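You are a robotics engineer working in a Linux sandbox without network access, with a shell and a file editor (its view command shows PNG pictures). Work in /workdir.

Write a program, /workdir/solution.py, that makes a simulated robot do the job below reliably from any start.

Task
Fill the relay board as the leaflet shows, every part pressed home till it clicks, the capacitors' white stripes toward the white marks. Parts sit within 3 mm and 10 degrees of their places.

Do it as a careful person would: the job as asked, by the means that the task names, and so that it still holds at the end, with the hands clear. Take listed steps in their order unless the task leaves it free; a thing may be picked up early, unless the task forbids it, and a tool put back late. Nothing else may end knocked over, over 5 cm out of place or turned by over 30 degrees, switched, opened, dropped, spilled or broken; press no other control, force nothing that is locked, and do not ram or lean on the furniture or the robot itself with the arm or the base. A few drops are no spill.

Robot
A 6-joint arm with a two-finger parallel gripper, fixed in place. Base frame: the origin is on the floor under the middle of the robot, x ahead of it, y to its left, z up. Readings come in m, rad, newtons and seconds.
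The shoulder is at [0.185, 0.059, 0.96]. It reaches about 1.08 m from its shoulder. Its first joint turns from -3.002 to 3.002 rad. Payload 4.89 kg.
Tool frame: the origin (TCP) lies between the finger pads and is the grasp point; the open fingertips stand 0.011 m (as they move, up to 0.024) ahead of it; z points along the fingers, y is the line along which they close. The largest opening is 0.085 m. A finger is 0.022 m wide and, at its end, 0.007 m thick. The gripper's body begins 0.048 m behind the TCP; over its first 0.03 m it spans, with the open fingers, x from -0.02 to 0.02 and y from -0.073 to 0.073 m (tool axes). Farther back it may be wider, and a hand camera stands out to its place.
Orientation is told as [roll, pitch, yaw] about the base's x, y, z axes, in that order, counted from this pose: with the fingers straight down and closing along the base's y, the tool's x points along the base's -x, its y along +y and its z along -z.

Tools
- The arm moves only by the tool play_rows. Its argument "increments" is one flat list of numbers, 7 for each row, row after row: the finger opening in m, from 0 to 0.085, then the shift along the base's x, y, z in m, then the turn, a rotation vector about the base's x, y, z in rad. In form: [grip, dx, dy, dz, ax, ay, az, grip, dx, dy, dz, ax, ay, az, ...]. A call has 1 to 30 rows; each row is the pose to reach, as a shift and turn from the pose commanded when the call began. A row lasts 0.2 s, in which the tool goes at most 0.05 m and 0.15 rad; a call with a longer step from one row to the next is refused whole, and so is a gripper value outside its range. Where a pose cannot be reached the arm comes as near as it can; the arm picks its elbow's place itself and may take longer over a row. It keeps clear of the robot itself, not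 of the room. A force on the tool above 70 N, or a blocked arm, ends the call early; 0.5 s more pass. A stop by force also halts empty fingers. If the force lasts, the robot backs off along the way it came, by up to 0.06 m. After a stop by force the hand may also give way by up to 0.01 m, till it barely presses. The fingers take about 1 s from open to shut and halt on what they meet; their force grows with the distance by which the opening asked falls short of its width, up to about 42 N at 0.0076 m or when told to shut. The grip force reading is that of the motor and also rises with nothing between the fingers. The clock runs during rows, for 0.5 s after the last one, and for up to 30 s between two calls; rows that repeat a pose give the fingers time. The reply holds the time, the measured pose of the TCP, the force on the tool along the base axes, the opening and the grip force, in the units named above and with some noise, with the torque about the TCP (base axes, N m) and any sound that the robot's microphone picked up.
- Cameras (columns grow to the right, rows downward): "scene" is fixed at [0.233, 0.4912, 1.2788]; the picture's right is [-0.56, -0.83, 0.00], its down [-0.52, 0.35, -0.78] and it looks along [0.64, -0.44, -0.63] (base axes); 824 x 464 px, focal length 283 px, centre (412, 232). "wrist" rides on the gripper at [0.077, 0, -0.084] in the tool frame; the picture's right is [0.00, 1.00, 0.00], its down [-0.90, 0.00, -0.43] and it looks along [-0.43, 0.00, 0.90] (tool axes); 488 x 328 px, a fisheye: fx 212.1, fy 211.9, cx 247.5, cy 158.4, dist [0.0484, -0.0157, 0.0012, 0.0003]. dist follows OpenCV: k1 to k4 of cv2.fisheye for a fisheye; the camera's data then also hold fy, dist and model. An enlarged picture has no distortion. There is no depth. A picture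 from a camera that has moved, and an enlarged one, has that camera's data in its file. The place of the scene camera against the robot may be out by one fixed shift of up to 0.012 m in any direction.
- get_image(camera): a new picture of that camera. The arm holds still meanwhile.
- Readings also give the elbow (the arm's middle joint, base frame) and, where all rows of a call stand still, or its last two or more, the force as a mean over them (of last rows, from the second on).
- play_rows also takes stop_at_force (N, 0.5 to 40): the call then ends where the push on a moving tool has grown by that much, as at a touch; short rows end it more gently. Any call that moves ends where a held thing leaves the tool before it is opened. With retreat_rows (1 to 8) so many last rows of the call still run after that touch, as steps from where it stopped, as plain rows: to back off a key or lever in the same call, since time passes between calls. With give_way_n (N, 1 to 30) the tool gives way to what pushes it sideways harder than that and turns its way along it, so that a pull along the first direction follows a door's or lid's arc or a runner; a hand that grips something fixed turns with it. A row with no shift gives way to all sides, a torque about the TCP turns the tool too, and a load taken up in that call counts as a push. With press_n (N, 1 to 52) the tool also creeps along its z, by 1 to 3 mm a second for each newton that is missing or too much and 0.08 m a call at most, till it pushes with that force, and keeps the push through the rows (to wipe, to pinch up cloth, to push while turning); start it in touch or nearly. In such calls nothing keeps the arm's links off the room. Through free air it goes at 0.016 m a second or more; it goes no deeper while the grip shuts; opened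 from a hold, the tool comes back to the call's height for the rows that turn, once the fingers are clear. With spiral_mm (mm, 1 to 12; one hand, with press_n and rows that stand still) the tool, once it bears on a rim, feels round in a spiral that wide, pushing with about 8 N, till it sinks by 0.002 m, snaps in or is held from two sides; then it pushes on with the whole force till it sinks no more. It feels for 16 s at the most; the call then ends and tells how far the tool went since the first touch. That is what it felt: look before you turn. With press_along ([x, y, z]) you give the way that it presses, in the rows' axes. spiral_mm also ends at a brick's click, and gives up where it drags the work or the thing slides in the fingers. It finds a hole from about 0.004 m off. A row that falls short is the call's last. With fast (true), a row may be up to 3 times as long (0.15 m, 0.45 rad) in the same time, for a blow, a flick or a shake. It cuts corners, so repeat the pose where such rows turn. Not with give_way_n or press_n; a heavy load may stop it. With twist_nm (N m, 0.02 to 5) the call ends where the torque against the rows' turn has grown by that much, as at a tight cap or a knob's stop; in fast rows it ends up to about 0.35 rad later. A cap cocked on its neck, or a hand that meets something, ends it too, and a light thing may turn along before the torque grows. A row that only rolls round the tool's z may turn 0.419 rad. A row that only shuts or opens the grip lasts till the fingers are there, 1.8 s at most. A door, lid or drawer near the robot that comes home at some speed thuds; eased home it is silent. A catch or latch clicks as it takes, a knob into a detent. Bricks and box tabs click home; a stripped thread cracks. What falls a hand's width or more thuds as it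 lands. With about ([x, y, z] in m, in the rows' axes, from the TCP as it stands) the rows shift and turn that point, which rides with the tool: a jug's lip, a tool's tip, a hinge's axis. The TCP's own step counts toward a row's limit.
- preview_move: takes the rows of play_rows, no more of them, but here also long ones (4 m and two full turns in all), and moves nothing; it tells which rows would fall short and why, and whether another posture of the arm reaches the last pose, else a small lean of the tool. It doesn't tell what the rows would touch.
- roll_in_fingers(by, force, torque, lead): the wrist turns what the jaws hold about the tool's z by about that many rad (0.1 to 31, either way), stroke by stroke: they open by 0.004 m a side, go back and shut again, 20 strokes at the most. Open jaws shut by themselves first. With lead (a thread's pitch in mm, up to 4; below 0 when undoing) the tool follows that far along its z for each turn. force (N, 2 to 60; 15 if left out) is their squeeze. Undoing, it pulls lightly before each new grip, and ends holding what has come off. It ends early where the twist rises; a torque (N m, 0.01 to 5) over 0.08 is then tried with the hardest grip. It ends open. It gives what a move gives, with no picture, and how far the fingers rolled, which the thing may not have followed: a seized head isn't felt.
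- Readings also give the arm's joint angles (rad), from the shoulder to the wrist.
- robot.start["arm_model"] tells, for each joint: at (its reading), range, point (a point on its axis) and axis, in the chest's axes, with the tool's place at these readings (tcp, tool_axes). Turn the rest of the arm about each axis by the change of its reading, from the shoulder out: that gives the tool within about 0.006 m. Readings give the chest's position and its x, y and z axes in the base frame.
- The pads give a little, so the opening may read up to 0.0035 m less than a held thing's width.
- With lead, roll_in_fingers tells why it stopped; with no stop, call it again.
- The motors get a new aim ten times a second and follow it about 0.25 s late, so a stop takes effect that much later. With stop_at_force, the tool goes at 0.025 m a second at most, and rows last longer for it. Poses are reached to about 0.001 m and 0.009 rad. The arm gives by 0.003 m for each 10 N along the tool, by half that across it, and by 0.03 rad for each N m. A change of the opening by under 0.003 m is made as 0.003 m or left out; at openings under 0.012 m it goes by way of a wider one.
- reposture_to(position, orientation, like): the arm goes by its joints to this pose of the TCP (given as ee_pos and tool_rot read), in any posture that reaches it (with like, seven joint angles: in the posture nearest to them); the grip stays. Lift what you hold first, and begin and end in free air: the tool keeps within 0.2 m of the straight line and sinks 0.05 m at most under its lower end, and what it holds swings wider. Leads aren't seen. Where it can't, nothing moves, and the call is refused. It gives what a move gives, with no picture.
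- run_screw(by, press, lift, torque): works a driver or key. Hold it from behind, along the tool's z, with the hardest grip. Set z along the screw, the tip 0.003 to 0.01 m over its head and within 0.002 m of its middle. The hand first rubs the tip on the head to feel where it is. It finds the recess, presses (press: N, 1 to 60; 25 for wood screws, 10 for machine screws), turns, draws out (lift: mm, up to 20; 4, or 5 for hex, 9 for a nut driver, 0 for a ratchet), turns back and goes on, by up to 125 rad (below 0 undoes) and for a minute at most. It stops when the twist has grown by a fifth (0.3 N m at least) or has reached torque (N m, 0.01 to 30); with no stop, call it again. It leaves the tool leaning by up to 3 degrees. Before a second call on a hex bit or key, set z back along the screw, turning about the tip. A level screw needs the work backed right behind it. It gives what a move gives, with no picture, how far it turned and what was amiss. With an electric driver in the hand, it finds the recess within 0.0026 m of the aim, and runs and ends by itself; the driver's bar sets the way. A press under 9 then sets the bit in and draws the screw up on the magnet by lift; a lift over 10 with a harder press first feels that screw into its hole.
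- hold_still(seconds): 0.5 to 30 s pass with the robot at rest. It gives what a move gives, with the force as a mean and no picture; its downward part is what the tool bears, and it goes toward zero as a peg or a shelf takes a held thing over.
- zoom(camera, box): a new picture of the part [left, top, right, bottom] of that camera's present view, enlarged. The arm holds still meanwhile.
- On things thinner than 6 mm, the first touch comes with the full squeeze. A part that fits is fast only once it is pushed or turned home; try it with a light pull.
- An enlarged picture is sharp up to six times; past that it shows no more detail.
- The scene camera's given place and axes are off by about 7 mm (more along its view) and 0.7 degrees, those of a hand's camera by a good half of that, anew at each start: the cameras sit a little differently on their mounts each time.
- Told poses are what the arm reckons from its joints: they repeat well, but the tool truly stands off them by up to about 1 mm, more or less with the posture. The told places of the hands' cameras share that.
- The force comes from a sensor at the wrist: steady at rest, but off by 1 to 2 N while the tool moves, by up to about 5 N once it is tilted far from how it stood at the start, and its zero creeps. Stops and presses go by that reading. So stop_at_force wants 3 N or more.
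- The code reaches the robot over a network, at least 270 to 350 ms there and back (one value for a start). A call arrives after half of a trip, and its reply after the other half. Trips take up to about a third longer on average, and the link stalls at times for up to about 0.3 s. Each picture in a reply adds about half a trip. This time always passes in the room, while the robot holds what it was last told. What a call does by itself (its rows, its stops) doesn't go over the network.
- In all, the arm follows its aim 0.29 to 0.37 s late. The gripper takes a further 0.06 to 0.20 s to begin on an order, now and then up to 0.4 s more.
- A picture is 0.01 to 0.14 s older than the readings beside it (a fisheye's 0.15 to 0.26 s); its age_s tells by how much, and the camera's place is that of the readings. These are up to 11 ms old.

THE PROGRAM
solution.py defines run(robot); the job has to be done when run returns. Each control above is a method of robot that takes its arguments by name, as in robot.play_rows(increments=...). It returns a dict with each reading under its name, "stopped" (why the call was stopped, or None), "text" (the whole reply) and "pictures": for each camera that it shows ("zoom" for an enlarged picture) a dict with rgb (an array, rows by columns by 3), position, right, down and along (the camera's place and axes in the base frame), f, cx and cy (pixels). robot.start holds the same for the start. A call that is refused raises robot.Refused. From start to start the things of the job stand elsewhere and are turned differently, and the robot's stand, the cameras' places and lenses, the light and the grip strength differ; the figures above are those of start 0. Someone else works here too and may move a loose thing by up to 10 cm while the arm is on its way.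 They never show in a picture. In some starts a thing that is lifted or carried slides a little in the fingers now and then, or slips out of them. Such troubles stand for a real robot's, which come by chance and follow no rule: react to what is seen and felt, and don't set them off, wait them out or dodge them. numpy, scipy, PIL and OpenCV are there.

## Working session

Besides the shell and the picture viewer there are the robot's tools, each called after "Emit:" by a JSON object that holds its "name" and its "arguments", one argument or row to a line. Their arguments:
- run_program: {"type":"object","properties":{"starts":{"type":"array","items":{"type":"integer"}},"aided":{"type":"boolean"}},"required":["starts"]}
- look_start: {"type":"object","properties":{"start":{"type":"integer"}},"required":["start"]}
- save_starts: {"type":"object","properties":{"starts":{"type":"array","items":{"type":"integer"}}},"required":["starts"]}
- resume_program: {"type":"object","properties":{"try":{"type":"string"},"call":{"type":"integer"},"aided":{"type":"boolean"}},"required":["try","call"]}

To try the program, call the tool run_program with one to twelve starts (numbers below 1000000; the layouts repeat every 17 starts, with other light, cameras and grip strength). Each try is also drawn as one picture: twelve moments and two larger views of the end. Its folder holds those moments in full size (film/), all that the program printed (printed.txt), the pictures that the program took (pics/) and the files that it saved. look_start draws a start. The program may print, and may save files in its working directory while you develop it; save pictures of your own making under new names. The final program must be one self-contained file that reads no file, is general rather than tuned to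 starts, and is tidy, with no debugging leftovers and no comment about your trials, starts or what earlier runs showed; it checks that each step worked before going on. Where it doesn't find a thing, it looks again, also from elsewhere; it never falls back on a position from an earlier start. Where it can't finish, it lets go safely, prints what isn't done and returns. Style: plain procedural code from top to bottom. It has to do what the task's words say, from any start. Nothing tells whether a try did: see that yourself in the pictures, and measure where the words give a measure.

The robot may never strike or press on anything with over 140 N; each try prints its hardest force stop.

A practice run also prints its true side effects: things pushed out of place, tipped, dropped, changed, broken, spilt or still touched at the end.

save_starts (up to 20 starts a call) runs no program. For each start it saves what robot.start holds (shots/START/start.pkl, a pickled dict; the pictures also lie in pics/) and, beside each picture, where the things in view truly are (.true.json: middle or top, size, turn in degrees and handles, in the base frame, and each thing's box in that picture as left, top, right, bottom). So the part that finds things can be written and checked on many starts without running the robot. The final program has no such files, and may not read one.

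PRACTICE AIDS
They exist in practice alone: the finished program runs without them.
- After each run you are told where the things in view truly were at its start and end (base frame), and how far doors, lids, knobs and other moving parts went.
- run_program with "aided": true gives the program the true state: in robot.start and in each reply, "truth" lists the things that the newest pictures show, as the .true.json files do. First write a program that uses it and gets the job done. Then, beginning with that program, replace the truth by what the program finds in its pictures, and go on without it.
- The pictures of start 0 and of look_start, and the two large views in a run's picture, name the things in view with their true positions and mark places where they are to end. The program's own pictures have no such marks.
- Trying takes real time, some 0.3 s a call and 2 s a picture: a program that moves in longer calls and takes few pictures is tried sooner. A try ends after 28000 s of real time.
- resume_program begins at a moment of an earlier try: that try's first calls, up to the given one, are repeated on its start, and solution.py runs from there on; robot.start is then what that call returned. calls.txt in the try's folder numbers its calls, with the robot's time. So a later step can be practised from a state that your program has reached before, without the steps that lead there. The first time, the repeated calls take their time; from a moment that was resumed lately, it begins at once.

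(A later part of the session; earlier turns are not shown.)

```bash
cd /workdir && cat src/a_head.py src/b_shape.py src/c_model.py src/c_rig.py
```

```text
"""Fill the relay board: find each part, stand it up, set it in its socket and press it home.

Lengths are in millimetres, angles in radians, and poses are 4 x 4 matrices.
"""
from types import SimpleNamespace as Record

import cv2
import numpy as np
from scipy.spatial.transform import Rotation

cv2.setNumThreads(1)


# ---------------------------------------------------------------- geometry

X, Y, Z = np.eye(3)
DEG = np.pi / 180


def dot(a, b):
    return np.einsum("...i,...i", a, b)


def unit(v):
    return v / np.sqrt(dot(v, v) + 1e-18)[..., None]


def turn(vector):
    return Rotation.from_rotvec(vector).as_matrix()


def turn_between(a, b):
    """Rotation vector that takes the orientation of pose a to that of pose b."""
    return Rotation.from_matrix(b[:3, :3] @ a[:3, :3].T).as_rotvec()


def pose(position=(0, 0, 0), axes=None):
    result = np.eye(4)
    result[:3, 3] = position
    if axes is not None:
        result[:3, :3] = axes
    return result


def inverse(a):
    return np.linalg.inv(a)


def apply(a, points):
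    return np.asarray(points) @ a[:3, :3].T + a[:3, 3]


def shifted(a, vector):
    return pose(vector) @ a


def nudged(a, twist):
    """Pose a after a small shift and turn that are given in its own axes."""
    return a @ pose(twist[:3], turn(twist[3:]))


def twist_between(a, b):
    change = inverse(a) @ b
    return np.r_[change[:3, 3], Rotation.from_matrix(change[:3, :3]).as_rotvec()]


def distance(a, b):
    return np.linalg.norm(a[:3, 3] - b[:3, 3])


def angle(a, b):
    return np.linalg.norm(turn_between(a, b))


def corners(low, high):
    return np.array(np.meshgrid(*zip(low, high))).reshape(3, -1).T


def span(start, end, step):
    """Middles of equal pieces, each about one step long."""
    count = max(1, round(abs(end - start) / step))
    return start + (np.arange(count) + 0.5) * (end - start) / count


# ---------------------------------------------------------------- shapes

def block(colour, x, y, z, width, depth, height, rounding=0.0):
    """A box centred on x, y that rises from z. One without thickness is a printed mark."""
    low = np.array([x - width / 2, y - depth / 2, z], float)
    return Record(colour=colour, low=low, high=low + [width, depth, height], rounding=rounding, barrel=False)


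def barrel(colour, x, y, z, diameter, height, rounding=0.0):
    solid = block(colour, x, y, z, diameter, diameter, height, rounding)
    solid.barrel = True
    return solid


def block_edges(solid, step):
    """Rows of point, tangent, the two face normals, rounding and side for the edges of a box."""
    rows, axes = [], np.eye(3)
    low, high = solid.low + solid.rounding, solid.high - solid.rounding
    flat = high - low < 1e-6
    for i in np.flatnonzero(high - low > 1.9):
        j, k = (i + 1) % 3, (i + 2) % 3
        for sj in (-1, 1):
            for sk in (-1, 1):
                first, second = sj * axes[j], sk * axes[k]
                if flat[j] or flat[k]:
                    first = second = first if flat[j] else second
                    if first @ (low + high + Z) < 0:
                        continue
                for along in span(low[i] + 0.3, high[i] - 0.3, step):
                    point = np.zeros(3)
                    point[[i, j, k]] = along, (high if sj > 0 else low)[j], (high if sk > 0 else low)[k]
                    rows.append([*point, *axes[i], *first, *second, solid.rounding, 0])
    return rows


def barrel_edges(solid, step):
    """The same for the rims and the two side outlines of a cylinder."""
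    rows, middle, radius = [], (solid.low + solid.high) / 2, (solid.high[0] - solid.low[0]) / 2
    flat = solid.high[2] == solid.low[2]
    for z, face, rounding in ((solid.low[2], -Z, 0), (solid.high[2] - solid.rounding, Z, solid.rounding))[int(flat):]:
        for a in span(0, 2 * np.pi, step / radius):
            out = np.array([np.cos(a), np.sin(a), 0])
            point = np.r_[middle[:2], z] + out * (radius - rounding)
            rows.append([*point, *np.cross(Z, out), *(face if flat else out), *face, rounding, 0])
    if not flat:
        for z in span(solid.low[2] + 1, solid.high[2] - 1 - solid.rounding, step):
            rows += [[*middle[:2], z, *Z, *Z, *Z, radius, side] for side in (-1, 1)]
    return rows


def shape(solids, step=1.5, paint=()):
    """Solids in one frame, with points along their edges. Paint colours the surfaces within it."""
    rows = [np.reshape((barrel_edges if s.barrel else block_edges)(s, step), (-1, 14)) for s in solids]
    owner = np.concatenate([np.full(len(r), i) for i, r in enumerate(rows)])
    low, high = np.array([s.low for s in solids]), np.array([s.high for s in solids])
    size = high.max(0) - low.min(0)
    return Record(solids=solids, paint=[*solids, *paint], edges=np.vstack(rows), owner=owner, lows=low, highs=high,
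                  low=low.min(0), high=high.max(0), middle=low.min(0) + size / 2, radius=np.linalg.norm(size) / 2,
                  body=np.array([s.colour == solids[0].colour for s in solids])[owner],
                  barrels=np.array([s.barrel for s in solids]))


def surface(solids, step):
    """Points spread over the surfaces of solids."""
    points = []
    for solid in solids:
        counts = np.ceil((solid.high - solid.low) / step).astype(int) + 1
        cube = np.stack(np.meshgrid(*(np.linspace(-1, 1, n) for n in counts)), -1).reshape(-1, 3)
        cube = cube[abs(cube).max(1) == 1]
        if solid.barrel:
            cube[:, :2] = unit(cube[:, :2]) * abs(cube[:, :2]).max(1, keepdims=True)
        points.append((solid.low + solid.high + cube * (solid.high - solid.low)) / 2)
    return np.vstack(points)


def cast(form, origins, rays, inset=0.0):
    """For each solid and ray, how far the ray runs before it enters; infinite where it misses."""
    origins, rays = (np.ascontiguousarray(a.T, np.float32) for a in np.broadcast_arrays(origins, rays + 1e-9))
    lows, highs = (a.astype(np.float32)[..., None] for a in (form.lows + inset, form.highs - inset))
    a, b = (lows - origins) / rays, (highs - origins) / rays
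    enter, leave = np.minimum(a, b).max(1), np.maximum(a, b).min(1)
    for i in np.flatnonzero(form.barrels):
        offset, flat = origins[:2] - (lows[i, :2] + highs[i, :2]) / 2, rays[:2]
        square = (flat ** 2).sum(0)
        middle = -(offset * flat).sum(0) / square
        room = ((highs[i, 0] - lows[i, 0]) / 2) ** 2 - ((offset + middle * flat) ** 2).sum(0)
        half = np.sqrt(np.maximum(room, 0) / square)
        enter[i] = np.maximum(enter[i], middle - half)
        leave[i] = np.where(room > 0, np.minimum(leave[i], middle + half), -1)
    return np.where((leave >= enter - 1e-6) & (leave > 0) & (highs >= lows).all(1), enter, np.inf)


def in_the_way(things, point, radius, views):
    """Those solids of the things that may hide some of the space round a point from the views."""
    result = []
    for form, at in things:
        start, *eyes = apply(inverse(at), [point, *(view.camera[:3, 3] for view in views)])
        near = (cast(form, start, np.array(eyes) - start, -radius) < 1).any(1)
        if near.any():
            result.append((Record(lows=form.lows[near], highs=form.highs[near], barrels=form.barrels[near]), at))
    return result


def hidden(points, eye, things):
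    """Which of the points lie behind one of the things, each a shape with its pose."""
    result = np.zeros(len(points), bool)
    for form, at in things:
        result |= cast(form, (points - at[:3, 3]) @ at[:3, :3], (eye - points) @ at[:3, :3], 0.3).min(0) < 1
    return result


def seen_edges(form, eye):
    """Edge points of a shape that face an eye in its own frame.

    Gives their numbers, places, tangents and outward directions, and which are outlines.
    """
    point, tangent, first, second = (form.edges[:, i:i + 3] for i in (0, 3, 6, 9))
    radius, side = form.edges[:, 12], form.edges[:, 13]
    sight = unit(eye - point)
    facing_first, facing_second = dot(first, sight) > 0.03, dot(second, sight) > 0.03
    across = unit(np.cross(tangent, sight))
    across *= np.where(side != 0, side, np.sign(dot(across, first + second)))[:, None]
    outline = (facing_first != facing_second) | (side != 0)
    outward = np.where(outline[:, None], across, unit(first + second))
    point = point + radius[:, None] * outward
    index = np.flatnonzero(facing_first | facing_second | (side != 0))
    start = point[index] + 0.05 * outward[index]
    blocked = cast(form, start, eye - start, 0.1) < 1
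    blocked[form.owner[index], np.arange(len(index))] = False
    index = index[~blocked.any(0)]
    return index, point[index], tangent[index], outward[index], outline[index]


# ---------------------------------------------------------------- the things of the job
# A part's frame lies in the middle of its body's underside, with the axes that it has when seated.
# The board's frame lies on the table under its middle: x to the right, y to the back.

def relay(colour):
    pins = [block("metal", side * x, y, -8, 4.9, 1.6, 8) for side in (-1, 1) for x, y in ((6.8, 8), (4.25, -8))]
    return [block(colour, 0, 0, 4, 21.3, 27.7, 30.8, 1), block("black", 0, 0, 0, 22, 27.9, 5.1, 0.5), *pins,
            block("white", 0, -9.2, 34.8, 10, 3.6, 0)]


def fuse(colour):
    return [block(colour, 0, 0, 0, 9, 29, 20.9, 0.9), *(block("metal", 0, y, -12, 1.4, 8.2, 12) for y in (-8, 8))]


def timer(colour):
    return [block(colour, 0, 0, 0, 50, 15.9, 37.9, 1.2), block("metal", -8.7, 0, -8, 23.3, 1.6, 8),
            block("metal", 14.4, 0, -8, 11.3, 1.6, 8), block("red", 18.4, 0, 37.9, 8.3, 11.2, 0)]


def capacitor(colour):
    return [barrel(colour, 0, 0, 0, 25.1, 40.1, 1.9), barrel("metal", 0, 0, 40.1, 19.1, 0),
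            block("white", 0, -11.1, 1.3, 10.1, 1, 36.8), block("white", 0, -10.5, 40.2, 10.1, 3.1, 0),
            *(block("metal", x, 0, -6, 2.1, 2.1, 6) for x in (-5, 5))]


def plug(colour, ways):
    width = 7.62 * ways + 1.8
    holes = [block("black", 7.62 * (i - ways / 2 + 0.5), -7.6, 4.9, 4.4, 0, 6) for i in range(ways)]
    return [block(colour, 0, 0, 0, width, 15.2, 18.9, 0.9), block("metal", 0, 0, -7.5, width - 3.7, 7, 7.5), *holes]


def heat_sink(colour):
    fins = [block(colour, x, 0, 0, 2, 25, 30) for x in (-9.9, -3.3, 3.3, 9.9)]
    return [*fins, block(colour, 0, 0, 0, 19.8, 10.6, 30), *(block("black", 0, 0, z, 15.7, 5.7, 0) for z in (0, 30))]


def knob(colour):
    return [barrel(colour, 0, 0, 0, 20.8, 17.5, 0.4)]


def cover(colour):
    return [block(colour, 0, 0, 0, 95.1, 40.9, 37.3, 1.5)]


def board():
    top = 16.6
    solids = [block("board", 0, 0, top - 1.6, 289.1, 199.2, 1.6), block("metal", 0, 0, 0, 308.9, 219, 4.9),
              block("black", -78, 0, top, 96, 42.1, 2.2), block("grey", -78, 0, top + 2.2, 88.3, 34.4, 10.5),
              block("grey", 98, 68, top, 54.4, 14.5, 8.8), block("black", 89.3, 68, top + 8.8, 24.6, 2.3, 0),
              block("black", 112.4, 68, top + 8.8, 12.8, 2.3, 0),
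              block("black", 117, 0, top, 23.7, 13.6, 3.5), block("black", 117, 0, top + 3.5, 14.85, 4.85, 18.6)]
    for x in (-117, -71, -25, 21):
        solids.append(block("grey", x, 68, top, 27.5, 32.35, 8.8))
        solids += [block("black", x + side * dx, 68 + dy, top + 8.8, 6.5, 2.2, 0)
                   for side in (-1, 1) for dx, dy in ((6.8, 8), (4.25, -8))]
    solids += [block("black", x, y, top + 12.7, 2.2, 9.7, 0) for x in FUSE_PLACES for y in (-8, 8)]
    for x in (12, 62):
        solids.append(block("grey", x, 0, top, 27.4, 27.4, 7.3))
        solids += [block("black", x + dx, 0, top + 7.3, 3.7, 3.7, 0) for dx in (-5, 5)]
    for x, width in ((-118, 20.35), (-68, 28), (-8, 35.65)):
        solids += [block("green", x, -66, top, width, 14.2, 8.8), block("black", x, -66, top + 8.8, width - 5, 9.3, 0)]
    for x in (58, 113):
        solids += [barrel("metal", x, -66, top, 21.6, 8.6), barrel("metal", x, -66, top + 8.6, 5.8, 15)]
    return solids


def foam(pockets):
    return [block("pink", 0, 0, 0, 196.3, 124.3, 18), *(block("black", x, y, 18, w, d, 0) for x, y, w, d in pockets)]


def new_part(name, solids, socket, pockets=(), rests=(X,), turns=1, depth=None, paint=(), reversible=False):
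    """A part with its socket (x, y, seat height) and its pockets (foam, x, y) in a foam block.

    rests are axes of the part that may point up where it lies, turns tells how many ways round it
    fits, depth how far it goes in, and reversible whether both of its ends are alike.
    """
    form, body = shape(solids, 1.2, paint), shape([s for s in solids if s.colour != "metal"], 99)
    ways = [pose(body.middle, turn(Z * 2 * np.pi * i / turns) @ turn(X * np.pi * end)) @ pose(-body.middle)
            for i in range(turns) for end in range(1 + reversible)]
    return Record(name=name, colour=solids[0].colour, form=form, coarse=shape(solids, 3, paint), low=body.low,
                  high=body.high, middle=body.middle, barrel=solids[0].barrel, skin=surface(solids, 4),
                  socket=pose(socket), pockets=pockets, rests=rests, ways=ways, depth=depth or -form.low[2],
                  at=None, examined=False, home=False)


def leaflet_parts():
    """The parts in the order of the leaflet's steps."""
    across = (-72.9, -24.3, 24.3, 72.9)
    rolls = [turn(Z * a * DEG) @ -Y for a in (0, 120, 240)]
    stripe = [block("white", 0, -12.4, 1.3, 10.1, 2, 36.8)]
    parts = [new_part(f"{colour} relay", relay(colour), (x, 68, 25.4), [(0, p, 36) for p in across])
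             for colour, x in zip(("orange", "blue", "blue", "orange"), (-117, -71, -25, 21))]
    parts += [new_part(f"{colour} fuse", fuse(colour), (x, 0, 29.3), [(0, p, -36) for p in across], turns=2)
              for colour, x in zip(("yellow", "green", "red", "blue"), FUSE_PLACES)]
    parts.append(new_part("fuse cover", cover("clear"), (-78, 0, 18.8), (), (Z,), 2, 31.4))
    parts.append(new_part("heat sink", heat_sink("gold"), (117, 0, 20.1), (), (X, Y), 2, 18.6, reversible=True))
    parts += [new_part("capacitor", capacitor("purple"), (x, 0, 23.9), [(1, -72.9, 36), (1, 72.9, 36)], rolls,
                       paint=stripe) for x in (12, 62)]
    parts.append(new_part("timer", timer("cream"), (98, 68, 25.4), [(1, 0, 36)], (Y,)))
    parts += [new_part(f"{colour} knob", knob(colour), (x, -66, 26), (), (Z,), 12, 14)
              for colour, x in (("red", 58), ("white", 113))]
    parts += [new_part(f"{ways}-way plug", plug("green", ways), (x, -66, 25.4), [(1, p, -36)], (-Y,))
              for ways, x, p in ((2, -118, 72.9), (3, -68, -72.9), (4, -8, 0))]
    return parts


FUSE_PLACES = (-110.7, -88.9, -67.1, -45.3)
BOARD = shape(board(), 3)
LEAFLET = shape([block("paper", 0, 0, 0, 421, 1, 302)], 6)
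FOAMS = (shape(foam([(x, *rest) for x in (-72.9, -24.3, 24.3, 72.9) for rest in ((36, 19.3, 18.55), (-36, 2.4, 25))]), 2),
         shape(foam([(-72.9, 36, 12.9, 2.9), (0, 36, 40.9, 2.55), (72.9, 36, 12.9, 2.9),
                     (-72.9, -36, 21.6, 7.75), (0, -36, 29.3, 7.75), (72.9, -36, 14.1, 7.75)]), 2))


# ---------------------------------------------------------------- the hand, in the tool's frame

def fingertip(opening):
    """How far the fingertips stand ahead of the TCP."""
    return np.sqrt(57.5 ** 2 - (opening / 2 - 5.7) ** 2) - 33


def fingers(opening):
    tip, solids = fingertip(opening), []
    for side in (-1, 1):
        for width, thickness, start, end in ((22, 7.5, 38, 0), (22, 13, 38, 13), (28, 33, 60, 33)):
            solids.append(block("black", 0, side * (opening + thickness) / 2, tip - start, width, thickness, start - end))
    return solids


def hand_body(opening):
    return [block("black", 0, 0, -100, 40, 126 + opening / 4, 52), barrel("black", 0, 0, -160, 78, 72),
            block("black", -40, 0, -115, 28, 34, 38), block("black", 83, 0, -113, 37, 30, 36),
            block("black", 55, 0, -135, 50, 20, 35), barrel("black", 0, 0, -295, 84, 135)]
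```

```bash
cd /workdir && cat src/d_edge.py src/e_colour.py src/f_find.py
```

```text
# ---------------------------------------------------------------- fitting shapes to pictures

def project(view, points):
    """Pixel places (column, row) and depths of points in the base frame."""
    local = (points - view.camera[:3, 3]) @ view.camera[:3, :3]
    depth = np.maximum(local[..., 2], 1.0)
    return view.f * local[..., :2] / depth[..., None] + view.centre, depth


def inside(view, pixels, margin=2):
    return ((pixels > margin) & (pixels < np.array(view.rgb.shape[1::-1]) - 1 - margin)).all(-1)


def sample(image, pixels):
    flat = pixels.reshape(len(pixels), -1, 2).astype(np.float32)
    values = cv2.remap(image, flat, None, cv2.INTER_LINEAR, borderMode=cv2.BORDER_REPLICATE)
    return values.reshape(pixels.shape[:-1] + image.shape[2:])


def edge_strength(view, pixels, along, across, offsets):
    """Contrast across lines through the pixels, at the given offsets, whatever the brightness."""
    line = (pixels + offsets[:, None, None] * across).astype(np.float32)
    step = (2.5 * along).astype(np.float32)
    profile = sum(sample(view.smooth, line + k * step) for k in (-1, 0, 1))
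    level = profile.mean(0)
    slope = np.gradient(profile, axis=0) / (level + level.mean(1, keepdims=True) + 60)
    grey = (slope[..., 0] + slope[..., 1] + slope[..., 2]) ** 2 / 9
    power = 3 * (slope[..., 0] ** 2 + slope[..., 1] ** 2 + slope[..., 2] ** 2) - 8 * grey
    return np.sqrt(np.maximum(power, 0)).T * 2 / (offsets[1] - offsets[0])


def match_edges(form, at, view, reach, others=(), tinted=False):
    """Pair the visible edge points of a shape with picture edges no more than reach away.

    If tinted, the outline of the shape's body prefers edges where the body's colour ends.
    """
    eye = view.camera[:3, 3]
    index, local, tangent, outward, outline = seen_edges(form, apply(inverse(at), eye))
    world = apply(at, local)
    pixels, depth = project(view, world)
    keep = inside(view, pixels, 5) & ~hidden(world, eye, [*view.hand, *others])
    if keep.sum() < 3:
        return None
    index, local, tangent, outward, outline, world, pixels, depth = (
        a[keep] for a in (index, local, tangent, outward, outline, world, pixels, depth))
    along = unit(project(view, world + 0.1 * tangent @ at[:3, :3].T)[0] - pixels)
    across = along[:, ::-1] * [-1, 1]
    scale = depth / view.f
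    limit = max(reach / np.median(scale), 1.6)
    offsets = np.linspace(-1, 1, 2 * int(min(limit, 11) + 2) + 1) * (limit + 1.5)
    strength = edge_strength(view, pixels, along, across, offsets)
    left, middle, right = strength[:, :-2], strength[:, 1:-1], strength[:, 2:]
    merit = np.sqrt(middle) * np.exp(-0.7 * (offsets[1:-1] / limit) ** 2) * ((middle >= left) & (middle >= right))
    if tinted:
        out = np.sign(dot(project(view, world + outward @ at[:3, :3].T)[0] - pixels, across))[:, None]
        line = pixels[:, None] + offsets[None, 1:-1, None] * across[:, None]
        within, without = (sample(colour_map(view, form.solids[0].colour), line + (side * out * across)[:, None])
                           for side in (-2.5, 2.5))
        body = outline & form.body[index]
        merit[body] *= 0.3 + np.clip(within - without, 0, 1)[body]
    best = np.arange(len(index)), merit.argmax(1)
    left, middle, right = left[best], middle[best], right[best]
    fraction = np.clip(0.5 * (right - left) / np.maximum(2 * middle - left - right, 1e-6), -0.5, 0.5)
    error = (offsets[1:-1][best[1]] + fraction * (offsets[1] - offsets[0])) * scale
    clarity = np.where(merit[best] > 0, middle ** 2 / (middle ** 2 + 0.035 ** 2), 0)
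    slant = dot(pixels - view.centre, across) / view.f
    normal = np.c_[across, -slant] @ view.camera[:3, :3].T
    soft = ~outline & (form.edges[index, 12] > 0)
    return Record(index=index, local=local, world=world, pixels=pixels, normal=normal, error=error, scale=scale,
                  clarity=clarity, weight=clarity * np.where(soft, 0.2, 1.0), soft=soft)


def solve(rows, errors, weights, tolerance, stiffness, pull):
    """Robust least squares, with a spring of the given stiffness that pulls toward a prior."""
    step = np.zeros(rows.shape[1])
    for widen in (2.0, 1.3, 1.0, 1.0):
        w = weights / (1 + ((errors - rows @ step) / (tolerance * widen)) ** 2) ** 2
        step = np.linalg.solve((rows.T * w) @ rows + stiffness, (rows.T * w) @ errors + stiffness @ pull)
    return step


def refine(form, at, views, reaches, give, others=(), prior=None):
    """Slide a shape onto the picture edges. give is the 6 x 6 stiffness that holds it to the prior."""
    prior = at if prior is None else prior
    for reach in reaches:
        matches = [m for m in (match_edges(form, at, v, reach, others, reach > 2) for v in views) if m]
        if not matches:
            break
        normal = np.vstack([m.normal for m in matches]) @ at[:3, :3]
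        local = np.vstack([m.local for m in matches])
        error, weight, scale = (np.concatenate([getattr(m, k) for m in matches]) for k in ("error", "weight", "scale"))
        rows = np.c_[normal, np.cross(local, normal)]
        at = nudged(at, solve(rows, error, weight, np.maximum(0.5 * reach, 0.8 * scale), give,
                              twist_between(at, prior)))
    return at


# ---------------------------------------------------------------- colours

TABLE_TINT = np.array([1.22, 1.0, 0.76], np.float32)
TINTS = {  # hue and its spread in degrees, least and greatest saturation
    "blue": (111, 16, 0.10, 1), "purple": (75, 17, 0.10, 1), "board": (195, 9, 0.12, 1), "green": (212, 17, 0.13, 1),
    "yellow": (276, 11, 0.34, 1), "gold": (283, 11, 0.38, 1), "orange": (305, 13, 0.45, 1), "red": (328, 12, 0.38, 1),
    "pink": (332, 14, 0.09, 0.36), "table": (301, 12, 0.17, 0.42), "cream": (285, 50, -1, 0.17),
    "white": (0, 360, -1, 0.15), "paper": (0, 360, -1, 0.16), "clear": (295, 40, -1, 0.22)}
PALE = ["metal", "grey", "black", "board", "pink", "cream", "white", "clear"]
LIKE = {"green": ["board"], "red": ["pink"], "yellow": ["gold"], "gold": ["yellow"],
        "cream": PALE, "white": PALE, "paper": PALE, "clear": PALE + list(TINTS)}
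cameras = Record(white={"wrist": np.ones(3, np.float32), "scene": np.ones(3, np.float32)}, mount=None)


def ramp(value, width):
    return np.clip(0.5 + value / width, 0, 1)


def colour_map(view, colour):
    """For each pixel, from 0 to 1, how much it looks like this colour."""
    if not view.maps:
        red, green, blue = np.moveaxis(view.smooth / cameras.white[view.source], 2, 0)
        level = np.maximum(np.maximum(red, green), blue) + 10
        size, hue = cv2.cartToPolar((red - green) * 0.707, (2 * blue - red - green) * 0.408, angleInDegrees=True)
        view.maps.update(hue=hue, saturation=size / level, black=ramp(0.4 - level / np.median(level), 0.3))
    if colour not in view.maps:
        hue, spread, least, most = TINTS[colour]
        saturation = view.maps["saturation"]
        off = abs((view.maps["hue"] - hue + 180) % 360 - 180) * (saturation > 0.07)
        view.maps[colour] = (ramp(spread - off, 8) * ramp(saturation - least, 0.1)
                             * ramp(most - saturation, 0.12)).astype(np.float32)
    return view.maps[colour]


def grid(frame, xs, ys, z):
    """Points in a level plane, by rows and columns, given in a frame that lies on the table."""
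    return apply(frame, np.stack([*np.meshgrid(xs, ys), np.full((len(ys), len(xs)), z)], -1))


def shadow(view, things, colours=None, margin=3):
    """Mask of the pixels that these things take up; with colours, only their solids of those colours."""
    mask = np.zeros(view.rgb.shape[:2], np.uint8)
    for form, at in things:
        for solid in form.solids:
            if colours is None or solid.colour in colours:
                pixels, depth = project(view, apply(at, corners(solid.low, solid.high)))
                if (depth > 20).sum() > 2:
                    hull = cv2.convexHull(pixels[depth > 20].clip(-9e3, 9e3).round().astype(np.int32))
                    cv2.fillConvexPoly(mask, hull, 1)
    return cv2.dilate(mask, np.ones((2 * margin + 1,) * 2, np.uint8))


def from_above(views, colour, points, known=()):
    """How much each point of a grid has this colour in the views, and how many views show it."""
    total, count, most = np.zeros((3, *points.shape[:2]), np.float32)
    for view in views:
        pixels = project(view, points)[0]
        masked = shadow(view, view.hand) | shadow(view, known, [colour, "paper", *LIKE.get(colour, [])], 1)
        seen = inside(view, pixels) & (sample(masked, pixels) == 0)
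        level = seen * sample(colour_map(view, colour), pixels)
        total, count, most = total + level, count + seen, np.maximum(most, level)
    return 0.7 * total / np.maximum(count, 1) + 0.3 * most, count


def rectangles(level, seen, step, width, depth, turns):
    """How much brighter than its rim a rectangle is about each cell, at the best of these turns."""
    half = int(np.hypot(width, depth) / 2 / step + 12 / step)
    x, y = np.meshgrid(*[np.arange(-half, half + 1) * step] * 2)
    scores = []
    for a in turns:
        out = np.maximum(abs(x * np.cos(a) + y * np.sin(a)) - width / 2, abs(y * np.cos(a) - x * np.sin(a)) - depth / 2)
        means = []
        for region in ((out < 0) & (out > -25), (out > 2) & (out < 12)):
            kernel = (region / region.sum()).astype(np.float32)
            share = cv2.filter2D(seen.astype(np.float32), -1, kernel, borderType=cv2.BORDER_CONSTANT)
            total = cv2.filter2D(level * seen, -1, kernel, borderType=cv2.BORDER_CONSTANT)
            means.append((total / np.maximum(share, 0.05), share))
        scores.append((means[0][0] - means[1][0]) * np.minimum(1, 1.3 * means[0][1]) * (means[1][1] > 0.2))
    return np.max(scores, 0), np.asarray(turns)[np.argmax(scores, 0)]


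def find_rectangles(views, colour, frame, reach, size, turns, known=(), step=3.0, most=1):
    """Poses and contrasts of the best level rectangles of this colour within reach of a frame's origin."""
    xs, ys = (np.arange(-r - size[0] * 0.7, r + size[0] * 0.7, step) for r in reach)
    level, count = from_above(views, colour, grid(frame, xs, ys, size[2]), known)
    score, turned = rectangles(level, count > 0, step, *size[:2], turns)
    score *= (abs(xs) < reach[0]) & (abs(ys) < reach[1])[:, None]
    found = []
    for _ in range(most):
        row, column = np.unravel_index(score.argmax(), score.shape)
        found.append((frame @ pose([xs[column], ys[row], 0], turn(Z * turned[row, column])), score.max()))
        score[np.hypot(xs - xs[column], ys[:, None] - ys[row]) < 0.75 * size[1]] = -1
    return found


# ---------------------------------------------------------------- finding how a part lies

LOOSE = np.diag([0.02] * 3 + [20] * 3)
world = Record(board=None, foams=[None, None], leaflet=None, parts=[])


def level_give(at, slide=0.02, tilt=3000):
    """Stiffness that lets a thing slide and turn on the table, but hardly rise or tilt."""
    up = np.outer(at[2, :3], at[2, :3])
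    return np.block([[slide * np.eye(3) + tilt / 1000 * up, 0 * up], [0 * up, 10 * up + tilt * (np.eye(3) - up)]])


def resting(part, up, heading, place):
    """Pose of a part that rests at this place with the given one of its axes up."""
    level = unit(np.cross(up, Z)) if abs(up[2]) < 0.9 else X
    axes = turn(Z * heading) @ np.array([level, np.cross(up, level), up])
    if part.barrel and abs(up[2]) < 0.9:
        below = part.high[0]
    else:
        below = -((corners(part.form.low, part.form.high) - part.middle) @ up).min()
    return pose(place + Z * below - axes @ part.middle, axes)


def colour_match(form, at, view, others):
    """How well each pixel on a shape has its colour, and how much of the body's colour lies round it."""
    eye = view.camera[:3, 3]
    pixels, depth = project(view, apply(at, corners(form.low - 3, form.high + 3)))
    pixels = np.stack(np.meshgrid(*np.linspace(pixels.min(0), pixels.max(0), 48).T), -1)
    rays = np.c_[(pixels.reshape(-1, 2) - view.centre) / view.f, np.ones(48 * 48)] @ view.camera[:3, :3].T
    back = inverse(at)
    far = cast(form, apply(back, eye), rays @ back[:3, :3].T).min(0)
    hit = np.isfinite(far)
    points = eye + np.where(hit, far, depth.mean())[:, None] * rays
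    seen = inside(view, pixels).ravel() & ~hidden(points, eye, [*view.hand, *others])
    local, body = apply(back, points), sample(colour_map(view, form.solids[0].colour), pixels).ravel()
    agreement, other = body.copy(), (1 - body) * (1 - 0.6 * sample(colour_map(view, "table"), pixels).ravel())
    for solid in form.paint:
        if solid.colour != form.solids[0].colour:
            within = ((local > solid.low - 0.05) & (local < solid.high + 0.05)).all(1)
            mark = sample(colour_map(view, "red"), pixels).ravel() if solid.colour == "red" else other
            agreement[within] = mark[within]
    rim = cv2.dilate(hit.reshape(48, 48).astype(np.uint8), np.ones((5, 5), np.uint8)).ravel() > hit
    return agreement[seen & hit], body[seen & rim]


def edge_support(form, at, views, others=(), reach=1.0):
    """The share of a shape's edges that the views bear out, and the same weighed by how many they show."""
    found = count = 0.0
    for view in views:
        match = match_edges(form, at, view, reach, others)
        if match:
            found += (match.weight * np.exp(-(match.error / np.maximum(0.4 * reach, 0.7 * match.scale)) ** 2)).sum()
            count += np.where(match.soft, 0.2, 1).sum()
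    return found / (count + 5), (found - 0.4 * count) / (0.3 * len(form.edges) * len(views))


def judge(form, at, views, others=(), reach=1.0):
    """How well a shape at this pose explains the views, in edges and in colours."""
    on, around = (np.concatenate(m) for m in zip(*(colour_match(form, at, view, others) for view in views)))
    return edge_support(form, at, views, others, reach)[1] + on.sum() / (len(on) + 5) - around.sum() / (len(around) + 5)


def alike(part, a, b, degrees=35):
    """Whether two poses of a part are turned about the same, where its symmetries are allowed for."""
    return max(np.trace((a @ way)[:3, :3].T @ b[:3, :3]) for way in part.ways) > 1 + 2 * np.cos(degrees * DEG)


def other_ways(part, at):
    """The poses that fill about the same room: rolled about the part's axis, or end for end."""
    if abs(at[2, 2]) > 0.7 and part.rests[0] is Z:
        return [at]
    rolls = np.arange(0, 360, 20 if part.barrel else 90) * DEG
    ends = [np.eye(3)] + [turn(unit(at[2, :3] * (X + Y)) * np.pi)] * int(abs(at[2, 2]) < 0.7)
    ways = []
    for way in (at @ pose(part.middle, end @ turn(Z * a)) @ pose(-part.middle) for end in ends for a in rolls):
        if len(part.ways) == 1 or not any(alike(part, way, known) for known in ways):
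            ways.append(way)
    return ways


def best_fit(part, starts, views, others, close=True):
    """Fit the part from each starting pose. Gives the best score and its pose."""
    rough = [refine(part.coarse, at, views[:2], (7, 4, 2.1), level_give(at), others) for at in starts]
    rough.sort(key=lambda at: -judge(part.coarse, at, views[:2], others, 2.0))
    fits = [refine(part.coarse, at, views, (3, 2.1, 1.2, 0.8), LOOSE if close else level_give(at, 0.02, 300), others)
            for at in rough[:3]]
    return max(((judge(part.coarse, at, views, others), at) for at in fits), key=lambda fit: fit[0])


def best_way(part, at, views, others):
    """Settle which way round a part lies. Gives its pose, its score and its lead over the other ways."""
    ways = sorted(other_ways(part, at), key=lambda way: -judge(part.coarse, way, views, others, 2.5))
    fits = [refine(part.coarse, way, views, (2.1, 1.2, 0.8), LOOSE, others) for way in ways[:8]]
    scores = np.array([judge(part.form, at, views, others) for at in fits])
    best = refine(part.form, fits[scores.argmax()], views, (1.2, 0.8, 0.5), LOOSE, others)
    second = max((score for score, at in zip(scores, fits) if not alike(part, at, best)), default=0)
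    return best, scores.max(), scores.max() - second


def lying_near(part, place):
    """Poses in which a part may rest at a place."""
    starts = []
    for at in (resting(part, up, heading * DEG, place) for up in part.rests for heading in range(0, 360, 30)):
        if len(part.ways) == 1 or not any(alike(part, at, known, 10) for known in starts):
            starts.append(at)
    return starts


def views_of(point, views, others, most=3):
    """The sharpest of the views that show this point."""
    good = [v for v in views if inside(v, project(v, point)[0], 12) and not in_the_way(v.hand, point, 8, [v])
            and not in_the_way(others, point + 8 * Z, 0, [v])]
    return sorted(good, key=lambda v: np.linalg.norm(v.camera[:3, 3] - point) / v.f)[:most]


def fixtures():
    found = [(BOARD, world.board), (LEAFLET, world.leaflet), *zip(FOAMS, world.foams)]
    return [(form, at) for form, at in found if at is not None]


def things(but=None):
    return fixtures() + [(p.coarse, p.at) for p in world.parts if p.at is not None and p is not but]


def find_leaflet(views):
    turns = np.arange(-30, 31, 3) * DEG
    spot, _ = find_rectangles(views, "paper", world.board @ pose([0, 240, 0]), (120, 100), (421, 70, 20), turns,
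                              [(BOARD, world.board)], 5)[0]
    fits = [spot @ pose([x, -35, 0], turn(-29.7 * DEG * X)) for x in (-12, 0, 12)]
    fits = [refine(LEAFLET, at, views, (14, 9, 5, 3, 2), level_give(at)) for at in fits]
    world.leaflet = max(fits, key=lambda at: edge_support(LEAFLET, at, views, reach=3)[1])


def find_foam(side, views):
    """Find the left (0) or the right (1) foam block."""
    near, form = world.board @ pose([560 * side - 280, 0, 0]), FOAMS[side]
    spot, _ = find_rectangles(views, "pink", near, (150, 150), (196, 124, 18), np.arange(-40, 41, 4) * DEG, step=4)[0]
    world.foams[side] = refine(form, spot, views, (7, 4, 2.5, 1.5, 1), level_give(spot))


def colour_spots(part, views, frame, reach, known, most=1):
    """Places within reach of a frame's origin where the part's colour stands out, and by how much."""
    size = np.sort(part.high - part.low)[::-1]
    turns = span(0, np.pi, 15 * DEG) if size[0] > 60 else [0]
    footprint = (*(size[:2] if size[0] > 60 else [np.sqrt(size[0] * size[1])] * 2), 0.7 * size[2])
    found = find_rectangles(views, part.colour, frame, reach, footprint, turns, known, most=most)
    return [(spot[:3, 3], contrast) for spot, contrast in found if contrast > 0.15]


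def middle_of(part):
    return apply(part.at, part.middle)


def find_parts(parts, views):
    """Give each of these parts the place in the views that suits it best, if there is one."""
    area = world.board @ pose([0, 125, 0])
    for group in ([p for p in parts if p.colour not in PALE], *([p for p in parts if p.colour == c] for c in PALE)):
        known, fits = things(), []
        for part in {p.name: p for p in group}.values():
            spots = colour_spots(part, views, area, (560, 325), known, 5)
            for place, contrast in spots:
                seen = views_of(place + 12 * Z, views, known)
                if seen and contrast > 0.35 * spots[0][1]:
                    others = in_the_way(known, place + 12 * Z, part.form.radius + 5, seen)
                    score, at = best_fit(part, lying_near(part, place), seen, others, close=False)
                    fits.append((score + contrast, part.name, at))
        for score, name, at in sorted(fits, key=lambda fit: -fit[0]):
            part = next((p for p in group if p.name == name and p.at is None), None)
            if part and score > 0.6 and all(np.linalg.norm(apply(at, part.middle) - middle_of(p)) > 14
                                            for p in world.parts if p.at is not None):
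                part.at, part.score = at, score
    for view in views:
        view.maps = {}


def fit_closely(part, views):
    """Fit a part to close views of the place where it is thought to be. Gives its score and lead."""
    known, ground = things(but=part), np.r_[middle_of(part)[:2], world.board[2, 3]]
    place = (colour_spots(part, views, pose(ground), (22, 22), known) or [(ground, 0)])[0][0]
    others = in_the_way(known, middle_of(part), part.form.radius + 10, views)
    rough = best_fit(part, [part.at, *lying_near(part, place)], views, others)[1]
    part.at, score, lead = best_way(part, rough, views, others)
    return score, lead
```

```bash
cd /workdir && cat src/g_arm.py src/h_room.py src/i_look.py; cat dev/e6.py
```

```text
# ---------------------------------------------------------------- moving the arm

DOWN = np.diag([-1.0, 1, -1])
JOINT_LOW, JOINT_HIGH = np.array([-2.9, -1.5, 0.22, -1.0, 0.45, -2.95]), np.array([2.9, 1.8, 2.75, 4.6, 2.7, 2.95])
arm = Record(robot=None, shoulder=None, aim=None, tool=None, opening=85.0, width=85.0, force=None, clicks=0, held=None)


class Trouble(Exception):
    """A step didn't work."""


def take(reply):
    axes = Rotation.from_euler("xyz", reply["tool_rot"]).as_matrix() @ DOWN
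    arm.tool, arm.width = pose(1000 * np.array(reply["ee_pos"]), axes), 1000 * reply["gripper_width"]
    arm.force = np.array(reply.get("mean force", reply["wrist_force"]))
    arm.clicks += any(sound in str(reply.get("heard")) for sound in ("snap", "click"))


def posture(tools):
    """For tool poses: base turn, wrist pitch, wrist roll and tool spin, and the wrist's place in the arm's plane."""
    wrist = tools[..., :3, 3] - 242 * tools[..., :3, 2] - arm.shoulder
    out = np.sqrt(np.maximum(wrist[..., 0] ** 2 + wrist[..., 1] ** 2 - 134 ** 2, 1))
    base = np.arctan2(wrist[..., 1], wrist[..., 0]) - np.arctan2(134, out)
    m = turn(-base[..., None] * Z) @ tools[..., :3, :3] @ DOWN
    pitch = np.arctan2(m[..., 0, 2], m[..., 2, 2])
    angles = np.stack([base, pitch, -np.arcsin(m[..., 1, 2].clip(-1, 1)), np.arctan2(m[..., 1, 0], m[..., 1, 1])], -1)
    return angles, out - 100 * np.cos(pitch), wrist[..., 2] + 100 * np.sin(pitch)


def arm_links(tools):
    """Whether the arm reaches these tool poses, and points along its wrist and forearm."""
    angles, out, up = posture(tools)
    base, pitch, roll, spin = angles.T
    elbow = np.arccos(np.clip((out ** 2 + up ** 2 - 425 ** 2 - 392 ** 2) / (2 * 425 * 392), -1, 1))
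    lift = np.arctan2(out, up) - np.arctan2(392 * np.sin(elbow), 425 + 392 * np.cos(elbow))
    joints = np.c_[base, lift, elbow, lift + elbow - pitch, np.pi / 2 - roll, -spin]
    links = [np.c_[out - back * np.sin(lift + elbow), np.full(len(out), side), up - back * np.cos(lift + elbow)]
             for back, side in ((0, 140), (0, 65), (0, 0), (90, 0), (180, 0))]
    points = np.einsum("nij,knj->nki", turn(base[:, None] * Z), links) + arm.shoulder
    return ((joints > JOINT_LOW) & (joints < JOINT_HIGH)).all(1), points


def eased(count):
    """Shares of a way for rows that start and stop gently, and are never longer than 1 / count."""
    if count <= 1:
        return np.ones(1)
    rows = int(np.ceil(count)) + 3
    speeds = np.minimum(np.minimum(np.arange(rows) + 1, rows - np.arange(rows)) / 3, 1)
    return np.cumsum(speeds) / speeds.sum()


def line(a, b, step=45):
    shift, spin = b[:3, 3] - a[:3, 3], turn_between(a, b)
    return [pose(a[:3, 3] + s * shift, turn(s * spin) @ a[:3, :3])
            for s in eased(max(distance(a, b) / step, angle(a, b) / 0.125))]


def swing(a, b):
    """A straight way between two poses on which the wrist's joints turn evenly."""
    start, end = posture(a)[0], posture(b)[0]

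    def between(share):
        angles = start + share * (end - start)
        axes = turn(angles[0] * Z) @ Rotation.from_euler("YXZ", angles[1:]).as_matrix() @ DOWN
        return pose(a[:3, 3] + share * (b[:3, 3] - a[:3, 3]), axes)

    spin = max(angle(between(s), between(s + 0.1)) for s in np.arange(10) / 10) * 10
    return [between(s) for s in eased(max(distance(a, b) / 45, spin / 0.122))]


def play(poses, **options):
    """One call of rows. Gives why it stopped early, or None."""
    rows = [[arm.opening / 1000, *(p[:3, 3] - arm.aim[:3, 3]) / 1000, *turn_between(arm.aim, p)] for p in poses]
    reply = arm.robot.play_rows(increments=[float(value) for row in rows for value in row], **options)
    take(reply)
    arm.aim = arm.tool if reply["stopped"] else poses[-1]
    return reply["stopped"]


def follow(path, rest=1):
    """Go through free air along these poses, and rest there for some rows."""
    path = path + path[-1:] * rest
    while path:
        count = next((i for i, p in enumerate(path[:30]) if angle(arm.aim, p) > 2.0), 30)
        stopped = play(path[:count])
        path = path[count:]
        if stopped:
            raise Trouble(f"the arm was {stopped}")
    if distance(arm.aim, arm.tool) > 4 or angle(arm.aim, arm.tool) > 0.04:
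        arm.aim = arm.tool
        raise Trouble("the arm fell short")


def move(target, step=45, rest=1):
    follow(line(arm.aim, target, step), rest)


def feel(target, force=4, step=4):
    """Go slowly toward a pose until something is touched. Gives whether it was."""
    count = int(np.clip(np.ceil(distance(arm.aim, target) / step), 1, 29))
    start, spin = arm.aim, turn_between(arm.aim, target)
    path = [pose(start[:3, 3] + s * (target - start)[:3, 3], turn(s * spin) @ start[:3, :3])
            for s in np.arange(1, count + 1) / count]
    return bool(play(path + [target], stop_at_force=force))


def set_fingers(opening):
    arm.opening = float(np.clip(opening, 0, 85))
    play([arm.aim] * 2)


# ---------------------------------------------------------------- keeping clear

CELL, CORNER, CELLS = 1.5, np.array([100.0, -1000.0]), (900, 1340)
BACK = shape([block("wall", 0, 540, 0, 1600, 120, 900), block("box", 490, 420, 0, 230, 130, 100)], 999)


def height_map(present):
    """Heights of the table and of these things on it, each grown sideways for fingers, hand and arm."""
    heights = np.full(CELLS, world.board[2, 3], np.float32)
    for form, at in [(BACK, world.board), *present]:
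        back = inverse(at)
        for solid in form.solids:
            box = (apply(at, corners(solid.low, solid.high))[:, :2] - CORNER) / CELL
            (x0, y0), (x1, y1) = np.clip([box.min(0) - 1, box.max(0) + 2], 0, CELLS).astype(int)
            xy = np.mgrid[x0:x1, y0:y1].reshape(2, -1).T * CELL + CORNER
            grown = Record(lows=solid.low[None], highs=solid.high[None], barrels=[solid.barrel])
            drop = cast(grown, apply(back, np.c_[xy, np.full(len(xy), 2000)]), -back[:3, 2], -0.2)
            heights[x0:x1, y0:y1] = np.maximum(heights[x0:x1, y0:y1], 2000 - drop.reshape(x1 - x0, y1 - y0))
    return [cv2.dilate(heights, np.ones((n, n), np.uint8)) for n in (3, 11, 55)]


def above(heights, points):
    """For each set of points, how far the lowest one is above the map."""
    cells = np.clip((points[..., :2] - CORNER) / CELL + 0.5, 0, np.array(CELLS) - 1).astype(int)
    return (points[..., 2] - heights[cells[..., 0], cells[..., 1]]).min(-1)


def carried(tools, points):
    return points @ tools[:, :3, :3].transpose(0, 2, 1) + tools[:, None, :3, 3]


def room(tools, opening, heights, loose=False):
    """How far the hand could sink from each of these poses; far below zero where the arm doesn't reach."""
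    tools = np.asarray(tools)
    reached, links = arm_links(tools)
    result = np.where(reached, above(heights[2], links) - 55, -999)
    for points, level, margin in ((surface(hand_body(opening), 12), 1, 6), (surface(fingers(opening), 4), int(loose), 1.3)):
        todo = result > -200
        result[todo] = np.minimum(result[todo], above(heights[level], carried(tools[todo], points)) - margin)
    return result


def route(target, heights):
    """The lowest free way to a pose: up, across and down. None if there is none."""
    for rise in (0, 15, 30, 50, 75, 100, 140, 190, 250, 320):
        level = min(arm.aim[2, 3], target[2, 3]) + rise
        start, end = (shifted(p, Z * max(0, level - p[2, 3])) for p in (arm.aim, target))
        across = swing(start, end)
        check = np.array([start] + [p for a, b in zip([start] + across, across) for p in line(a, b, 20)[1::2] or [b]])
        free = room(check, max(arm.opening, arm.width), heights, loose=True)
        if arm.held:
            load = apply(arm.held.hold, surface(arm.held.form.solids, 6))
            free = np.minimum(free, above(heights[1], carried(check, load)))
        if free.min() > 10:
            return (line(arm.aim, start) if start[2, 3] > arm.aim[2, 3] else []) + across + (
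                line(end, target) if end[2, 3] > target[2, 3] else [])
    return None


def travel(target, heights, rest=1):
    """Go to a pose by a free way; if the direct one isn't, by way of a pose over the board's front."""
    path = route(target, heights)
    if path is None:
        follow(route(waiting_pose(), heights) or line(arm.aim, shifted(arm.aim, 60 * Z)))
        path = route(target, heights)
    if path is None:
        raise Trouble("there is no free way")
    follow(path, rest)


def waiting_pose():
    return pose(apply(world.board, [0, -130, 240]), DOWN)


# ---------------------------------------------------------------- looking

def camera_pose(picture):
    axes = np.array([picture["right"], picture["down"], picture["along"]]).T
    return pose(1000 * np.array(picture["position"]), Rotation.from_matrix(axes).as_matrix())


def new_view(picture, source):
    rgb = np.asarray(picture["rgb"])[..., :3]
    view = Record(rgb=rgb, smooth=cv2.GaussianBlur(rgb.astype(np.float32), (0, 0), 0.8), camera=camera_pose(picture),
                  f=picture["f"], centre=np.array([picture["cx"], picture["cy"]]) - 0.5, source=source, maps={}, hand=[])
    if source == "wrist":
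        view.camera, view.tool = arm.tool @ cameras.mount, arm.tool
        view.hand = [(shape(fingers(arm.width), 99), arm.tool)]
    return view


def picture(point, radius):
    """An enlarged picture from the wrist camera of the space round a point."""
    lens = arm.robot.start["pictures"]["wrist"]
    local = apply(inverse(arm.tool @ cameras.mount), point)
    off = np.arctan2(np.hypot(*local[:2]), local[2])
    bent = off * (1 + sum(k * off ** (2 * i + 2) for i, k in enumerate(lens["dist"])))
    half = int(np.clip(lens["f"] * np.arctan(radius / np.linalg.norm(local)), 40, 112))
    middle = unit(local[:2]) * bent * lens["f"] + [lens["cx"], lens["cy"]]
    column, row = np.clip(middle, half, np.array(lens["rgb"].shape[1::-1]) - half).astype(int).tolist()
    reply = arm.robot.zoom(camera="wrist", box=[column - half, row - half, column + half, row + half])
    return new_view(reply["pictures"]["zoom"], "wrist")


def slanted(heading, slant):
    """Direction that leans from the vertical toward a heading."""
    return np.array([np.cos(heading) * np.sin(slant), np.sin(heading) * np.sin(slant), np.cos(slant)])


def viewpoints(point, toward, far, inward=10 * DEG):
    """Tool poses, at all spins, whose camera sees a point from this direction and distance."""
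    sight = turn(-inward * Y) @ Z
    level = unit(np.cross(toward, X))
    frame = np.array([level, np.cross(-toward, level), -toward]).T
    axes = frame @ turn(span(0, 2 * np.pi, 20 * DEG)[:, None] * Z) @ np.array([np.cross(Y, sight), Y, sight])
    return np.array([pose(point + far * toward - a @ cameras.mount[:3, 3], a) for a in axes])


def effort(tools):
    """A measure of the time that the arm needs to get to these poses."""
    turning = np.linalg.norm(posture(tools)[0] - posture(arm.aim)[0], axis=-1)
    return np.maximum(turning / 0.6, np.linalg.norm(tools[..., :3, 3] - arm.aim[:3, 3], axis=-1) / 220)


def look(point, radius, choices, heights, spin=None):
    """Take a picture from the first of the choices (direction, distance) that the hand can get to."""
    for toward, far in choices:
        tools = viewpoints(point, toward, far)
        cost = effort(tools) if spin is None else abs(posture(tools)[0][:, 3] - spin)
        cost[room(tools, arm.opening, heights, loose=True) < 15] = np.inf
        if np.isfinite(cost.min()):
            travel(tools[cost.argmin()], heights, rest=3)
            return picture(point, radius)
    return None


def calibrate(views):
    """Fit the board's pose and the wrist camera's true place on its mount to views of the board."""
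    give, prior = np.diag([0.03] * 3 + [30] * 3 + [0.3] * 3 + [3e4] * 3), cameras.mount
    for reach in (7, 5, 3, 2, 1.4, 1, 0.7):
        rows, errors, weights = [], [], []
        for view in views:
            view.camera = view.tool @ cameras.mount
            match = match_edges(BOARD, world.board, view, reach)
            if match:
                on_board, in_camera = match.normal @ world.board[:3, :3], match.normal @ view.camera[:3, :3]
                seen = apply(inverse(view.camera), match.world)
                rows.append(np.c_[on_board, np.cross(match.local, on_board), -in_camera, -np.cross(seen, in_camera)])
                errors.append(match.error)
                weights.append(match.weight)
        step = solve(np.vstack(rows), np.concatenate(errors), np.concatenate(weights), 0.5 * reach, give,
                     np.r_[np.zeros(6), twist_between(cameras.mount, prior)])
        world.board, cameras.mount = nudged(world.board, step[:6]), nudged(cameras.mount, step[6:])
    for view in views:
        view.camera = view.tool @ cameras.mount


def balance(views):
    """Take the wrist camera's colour cast from the bare table round the board."""
    ring = grid(world.board, np.arange(-400, 400, 8), np.array([-170, -150, -130, 130, 150]), 0)
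    colours = np.vstack([sample(v.smooth, pixels)[inside(v, pixels)] for v in views for pixels in project(v, ring)[:1]])
    cameras.white["wrist"] = np.median(colours / (colours[:, 1:2] + 1), 0) / TABLE_TINT
    for view in views:
        view.maps = {}


def scan(heights, turned=0.0):
    """Overlapping pictures of the whole table, taken at a slant so that the lamps don't glare."""
    views, stops = [], [(x, -50) for x in (400, 200, 0, -200, -400)] + [(x, 210) for x in (-400, -220, 0, 220, 400)]
    for number, (x, y) in enumerate(stops):
        heading = np.pi + turned + (35 * DEG if number % 2 else -35 * DEG)
        choices = [(slanted(heading + change * DEG, slant * DEG), far) for far in (430, 500)
                   for slant in (24, 34, 12) for change in (0, 40, -40)]
        views.append(look(apply(world.board, [x, y, 0]), 250, choices, heights))
    return [view for view in views if view]


def around(heading, slant, far):
    """Directions and distances for a look, starting with the wanted one."""
    changes = [(turned, lower, back) for turned in (0, 25, -25, 50, -50, 80, -80) for lower in (0, 12, 25, 40)
               for back in (0, 50, 120)]
    changes.sort(key=lambda c: abs(c[0]) + 2.2 * c[1] + 0.7 * c[2])
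    return [(slanted(heading + turned * DEG, slant - lower * DEG), far + back) for turned, lower, back in changes]


def air(height):
    """A layer over the table that the hand keeps out of while things in it may be unknown."""
    return shape([block("air", 0, 150, 0, 1400, 700, height)], 999), world.board


def find_board():
    """Find the board in the scene camera, scan the table, and calibrate the wrist camera on the board."""
    start, size = arm.robot.start, (289, 199, 16.6)
    cameras.mount = inverse(arm.tool) @ camera_pose(start["pictures"]["wrist"])
    scene, ahead = new_view(start["pictures"]["scene"], "scene"), pose([700, 0, 740], turn(-90 * DEG * Z))
    world.board = find_rectangles([scene], "board", ahead, (350, 250), size, np.arange(-90, 90, 6) * DEG, step=6)[0][0]
    views = scan(height_map([air(270)]))
    world.board = find_rectangles(views, "board", world.board, (45, 45), size, np.arange(-6, 7, 1.5) * DEG)[0][0]
    calibrate(views)
    balance(views)
    find_leaflet(views)
    heights = height_map([*fixtures(), air(60)])
    stops = ((60, 0, 270, 32, 1.9), (-50, 20, 90, 32, 0.8), (0, 0, 0, 18, 0), (-70, 0, 270, 30, -0.3),
             (50, 0, 210, 32, -1.0), (-60, 0, 150, 32, -1.9))
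    close = [look(apply(world.board, [x, y, 25]), 110, around(heading * DEG, slant * DEG, 230), heights, spin)
             for x, y, heading, slant, spin in stops]
    calibrate([view for view in close if view])
    for view in views:
        view.camera = view.tool @ cameras.mount
    return views


def examine(part):
    """Look closely at a part from both its ends, and settle how it lies. Gives whether it is there."""
    heights, views, others = height_map([*things(), air(45)]), [], things(but=part)
    for turned in (20, 200, 340, 160):
        place, axis = apply(part.at, part.middle), part.at[:3, 2 if abs(part.at[2, 2]) < 0.7 else 0]
        view = look(place, 62, around(np.arctan2(axis[1], axis[0]) + turned * DEG, 40 * DEG, 200), heights)
        views += [view] if view else []
        if len(views) > 1:
            ground = np.r_[place[:2], world.board[2, 3]]
            starts = [part.at, *lying_near(part, ground, part.rests, 30 * DEG)]
            part.at, part.score, part.lead = best_way(part, best_fit(part, starts, views, others)[1], views, others)
            part.views = views
            if part.score > 0.9 and part.lead > 0.08:
                break
    return len(views) > 1 and part.score > 0.6


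import pickle,time
np.set_printoptions(precision=2,suppress=True,linewidth=170)
def slim(v): return dict(rgb=v.rgb,f=v.f,centre=v.centre,source=v.source,tool=v.tool,hand=v.hand)
def run(robot):
    t0=time.time()
    arm.robot=robot; take(robot.start); arm.aim=arm.tool; arm.shoulder=1000*np.array(robot.start['chest position'])+60*X
    world.parts=leaflet_parts()
    V=find_board(); find_foam(0,V); find_foam(1,V)
    for _ in range(2): find_parts([p for p in world.parts if p.at is None],V)
    first=[p.at for p in world.parts]; out=[]
    for p in world.parts:
        if p.at is None: out.append('MISSING '+p.name); continue
        try: ok=examine(p)
        except Trouble as e: out.append(f'{p.name} {e}'); continue
        if len(p.views)>2 or not ok: out.append(f'{p.name} {len(p.views)} {p.score:.2f} {p.lead:.2f}')
    print(out,round(time.time()-t0))
    pickle.dump(dict(V=[slim(v) for v in V],board=world.board,foams=world.foams,white=cameras.white,mount=cameras.mount,leaflet=world.leaflet,first=first,
        parts=[(p.at,getattr(p,'score',0),getattr(p,'lead',0),[slim(v) for v in getattr(p,'views',[])]) for p in world.parts]),open('log.pkl','wb'))
```

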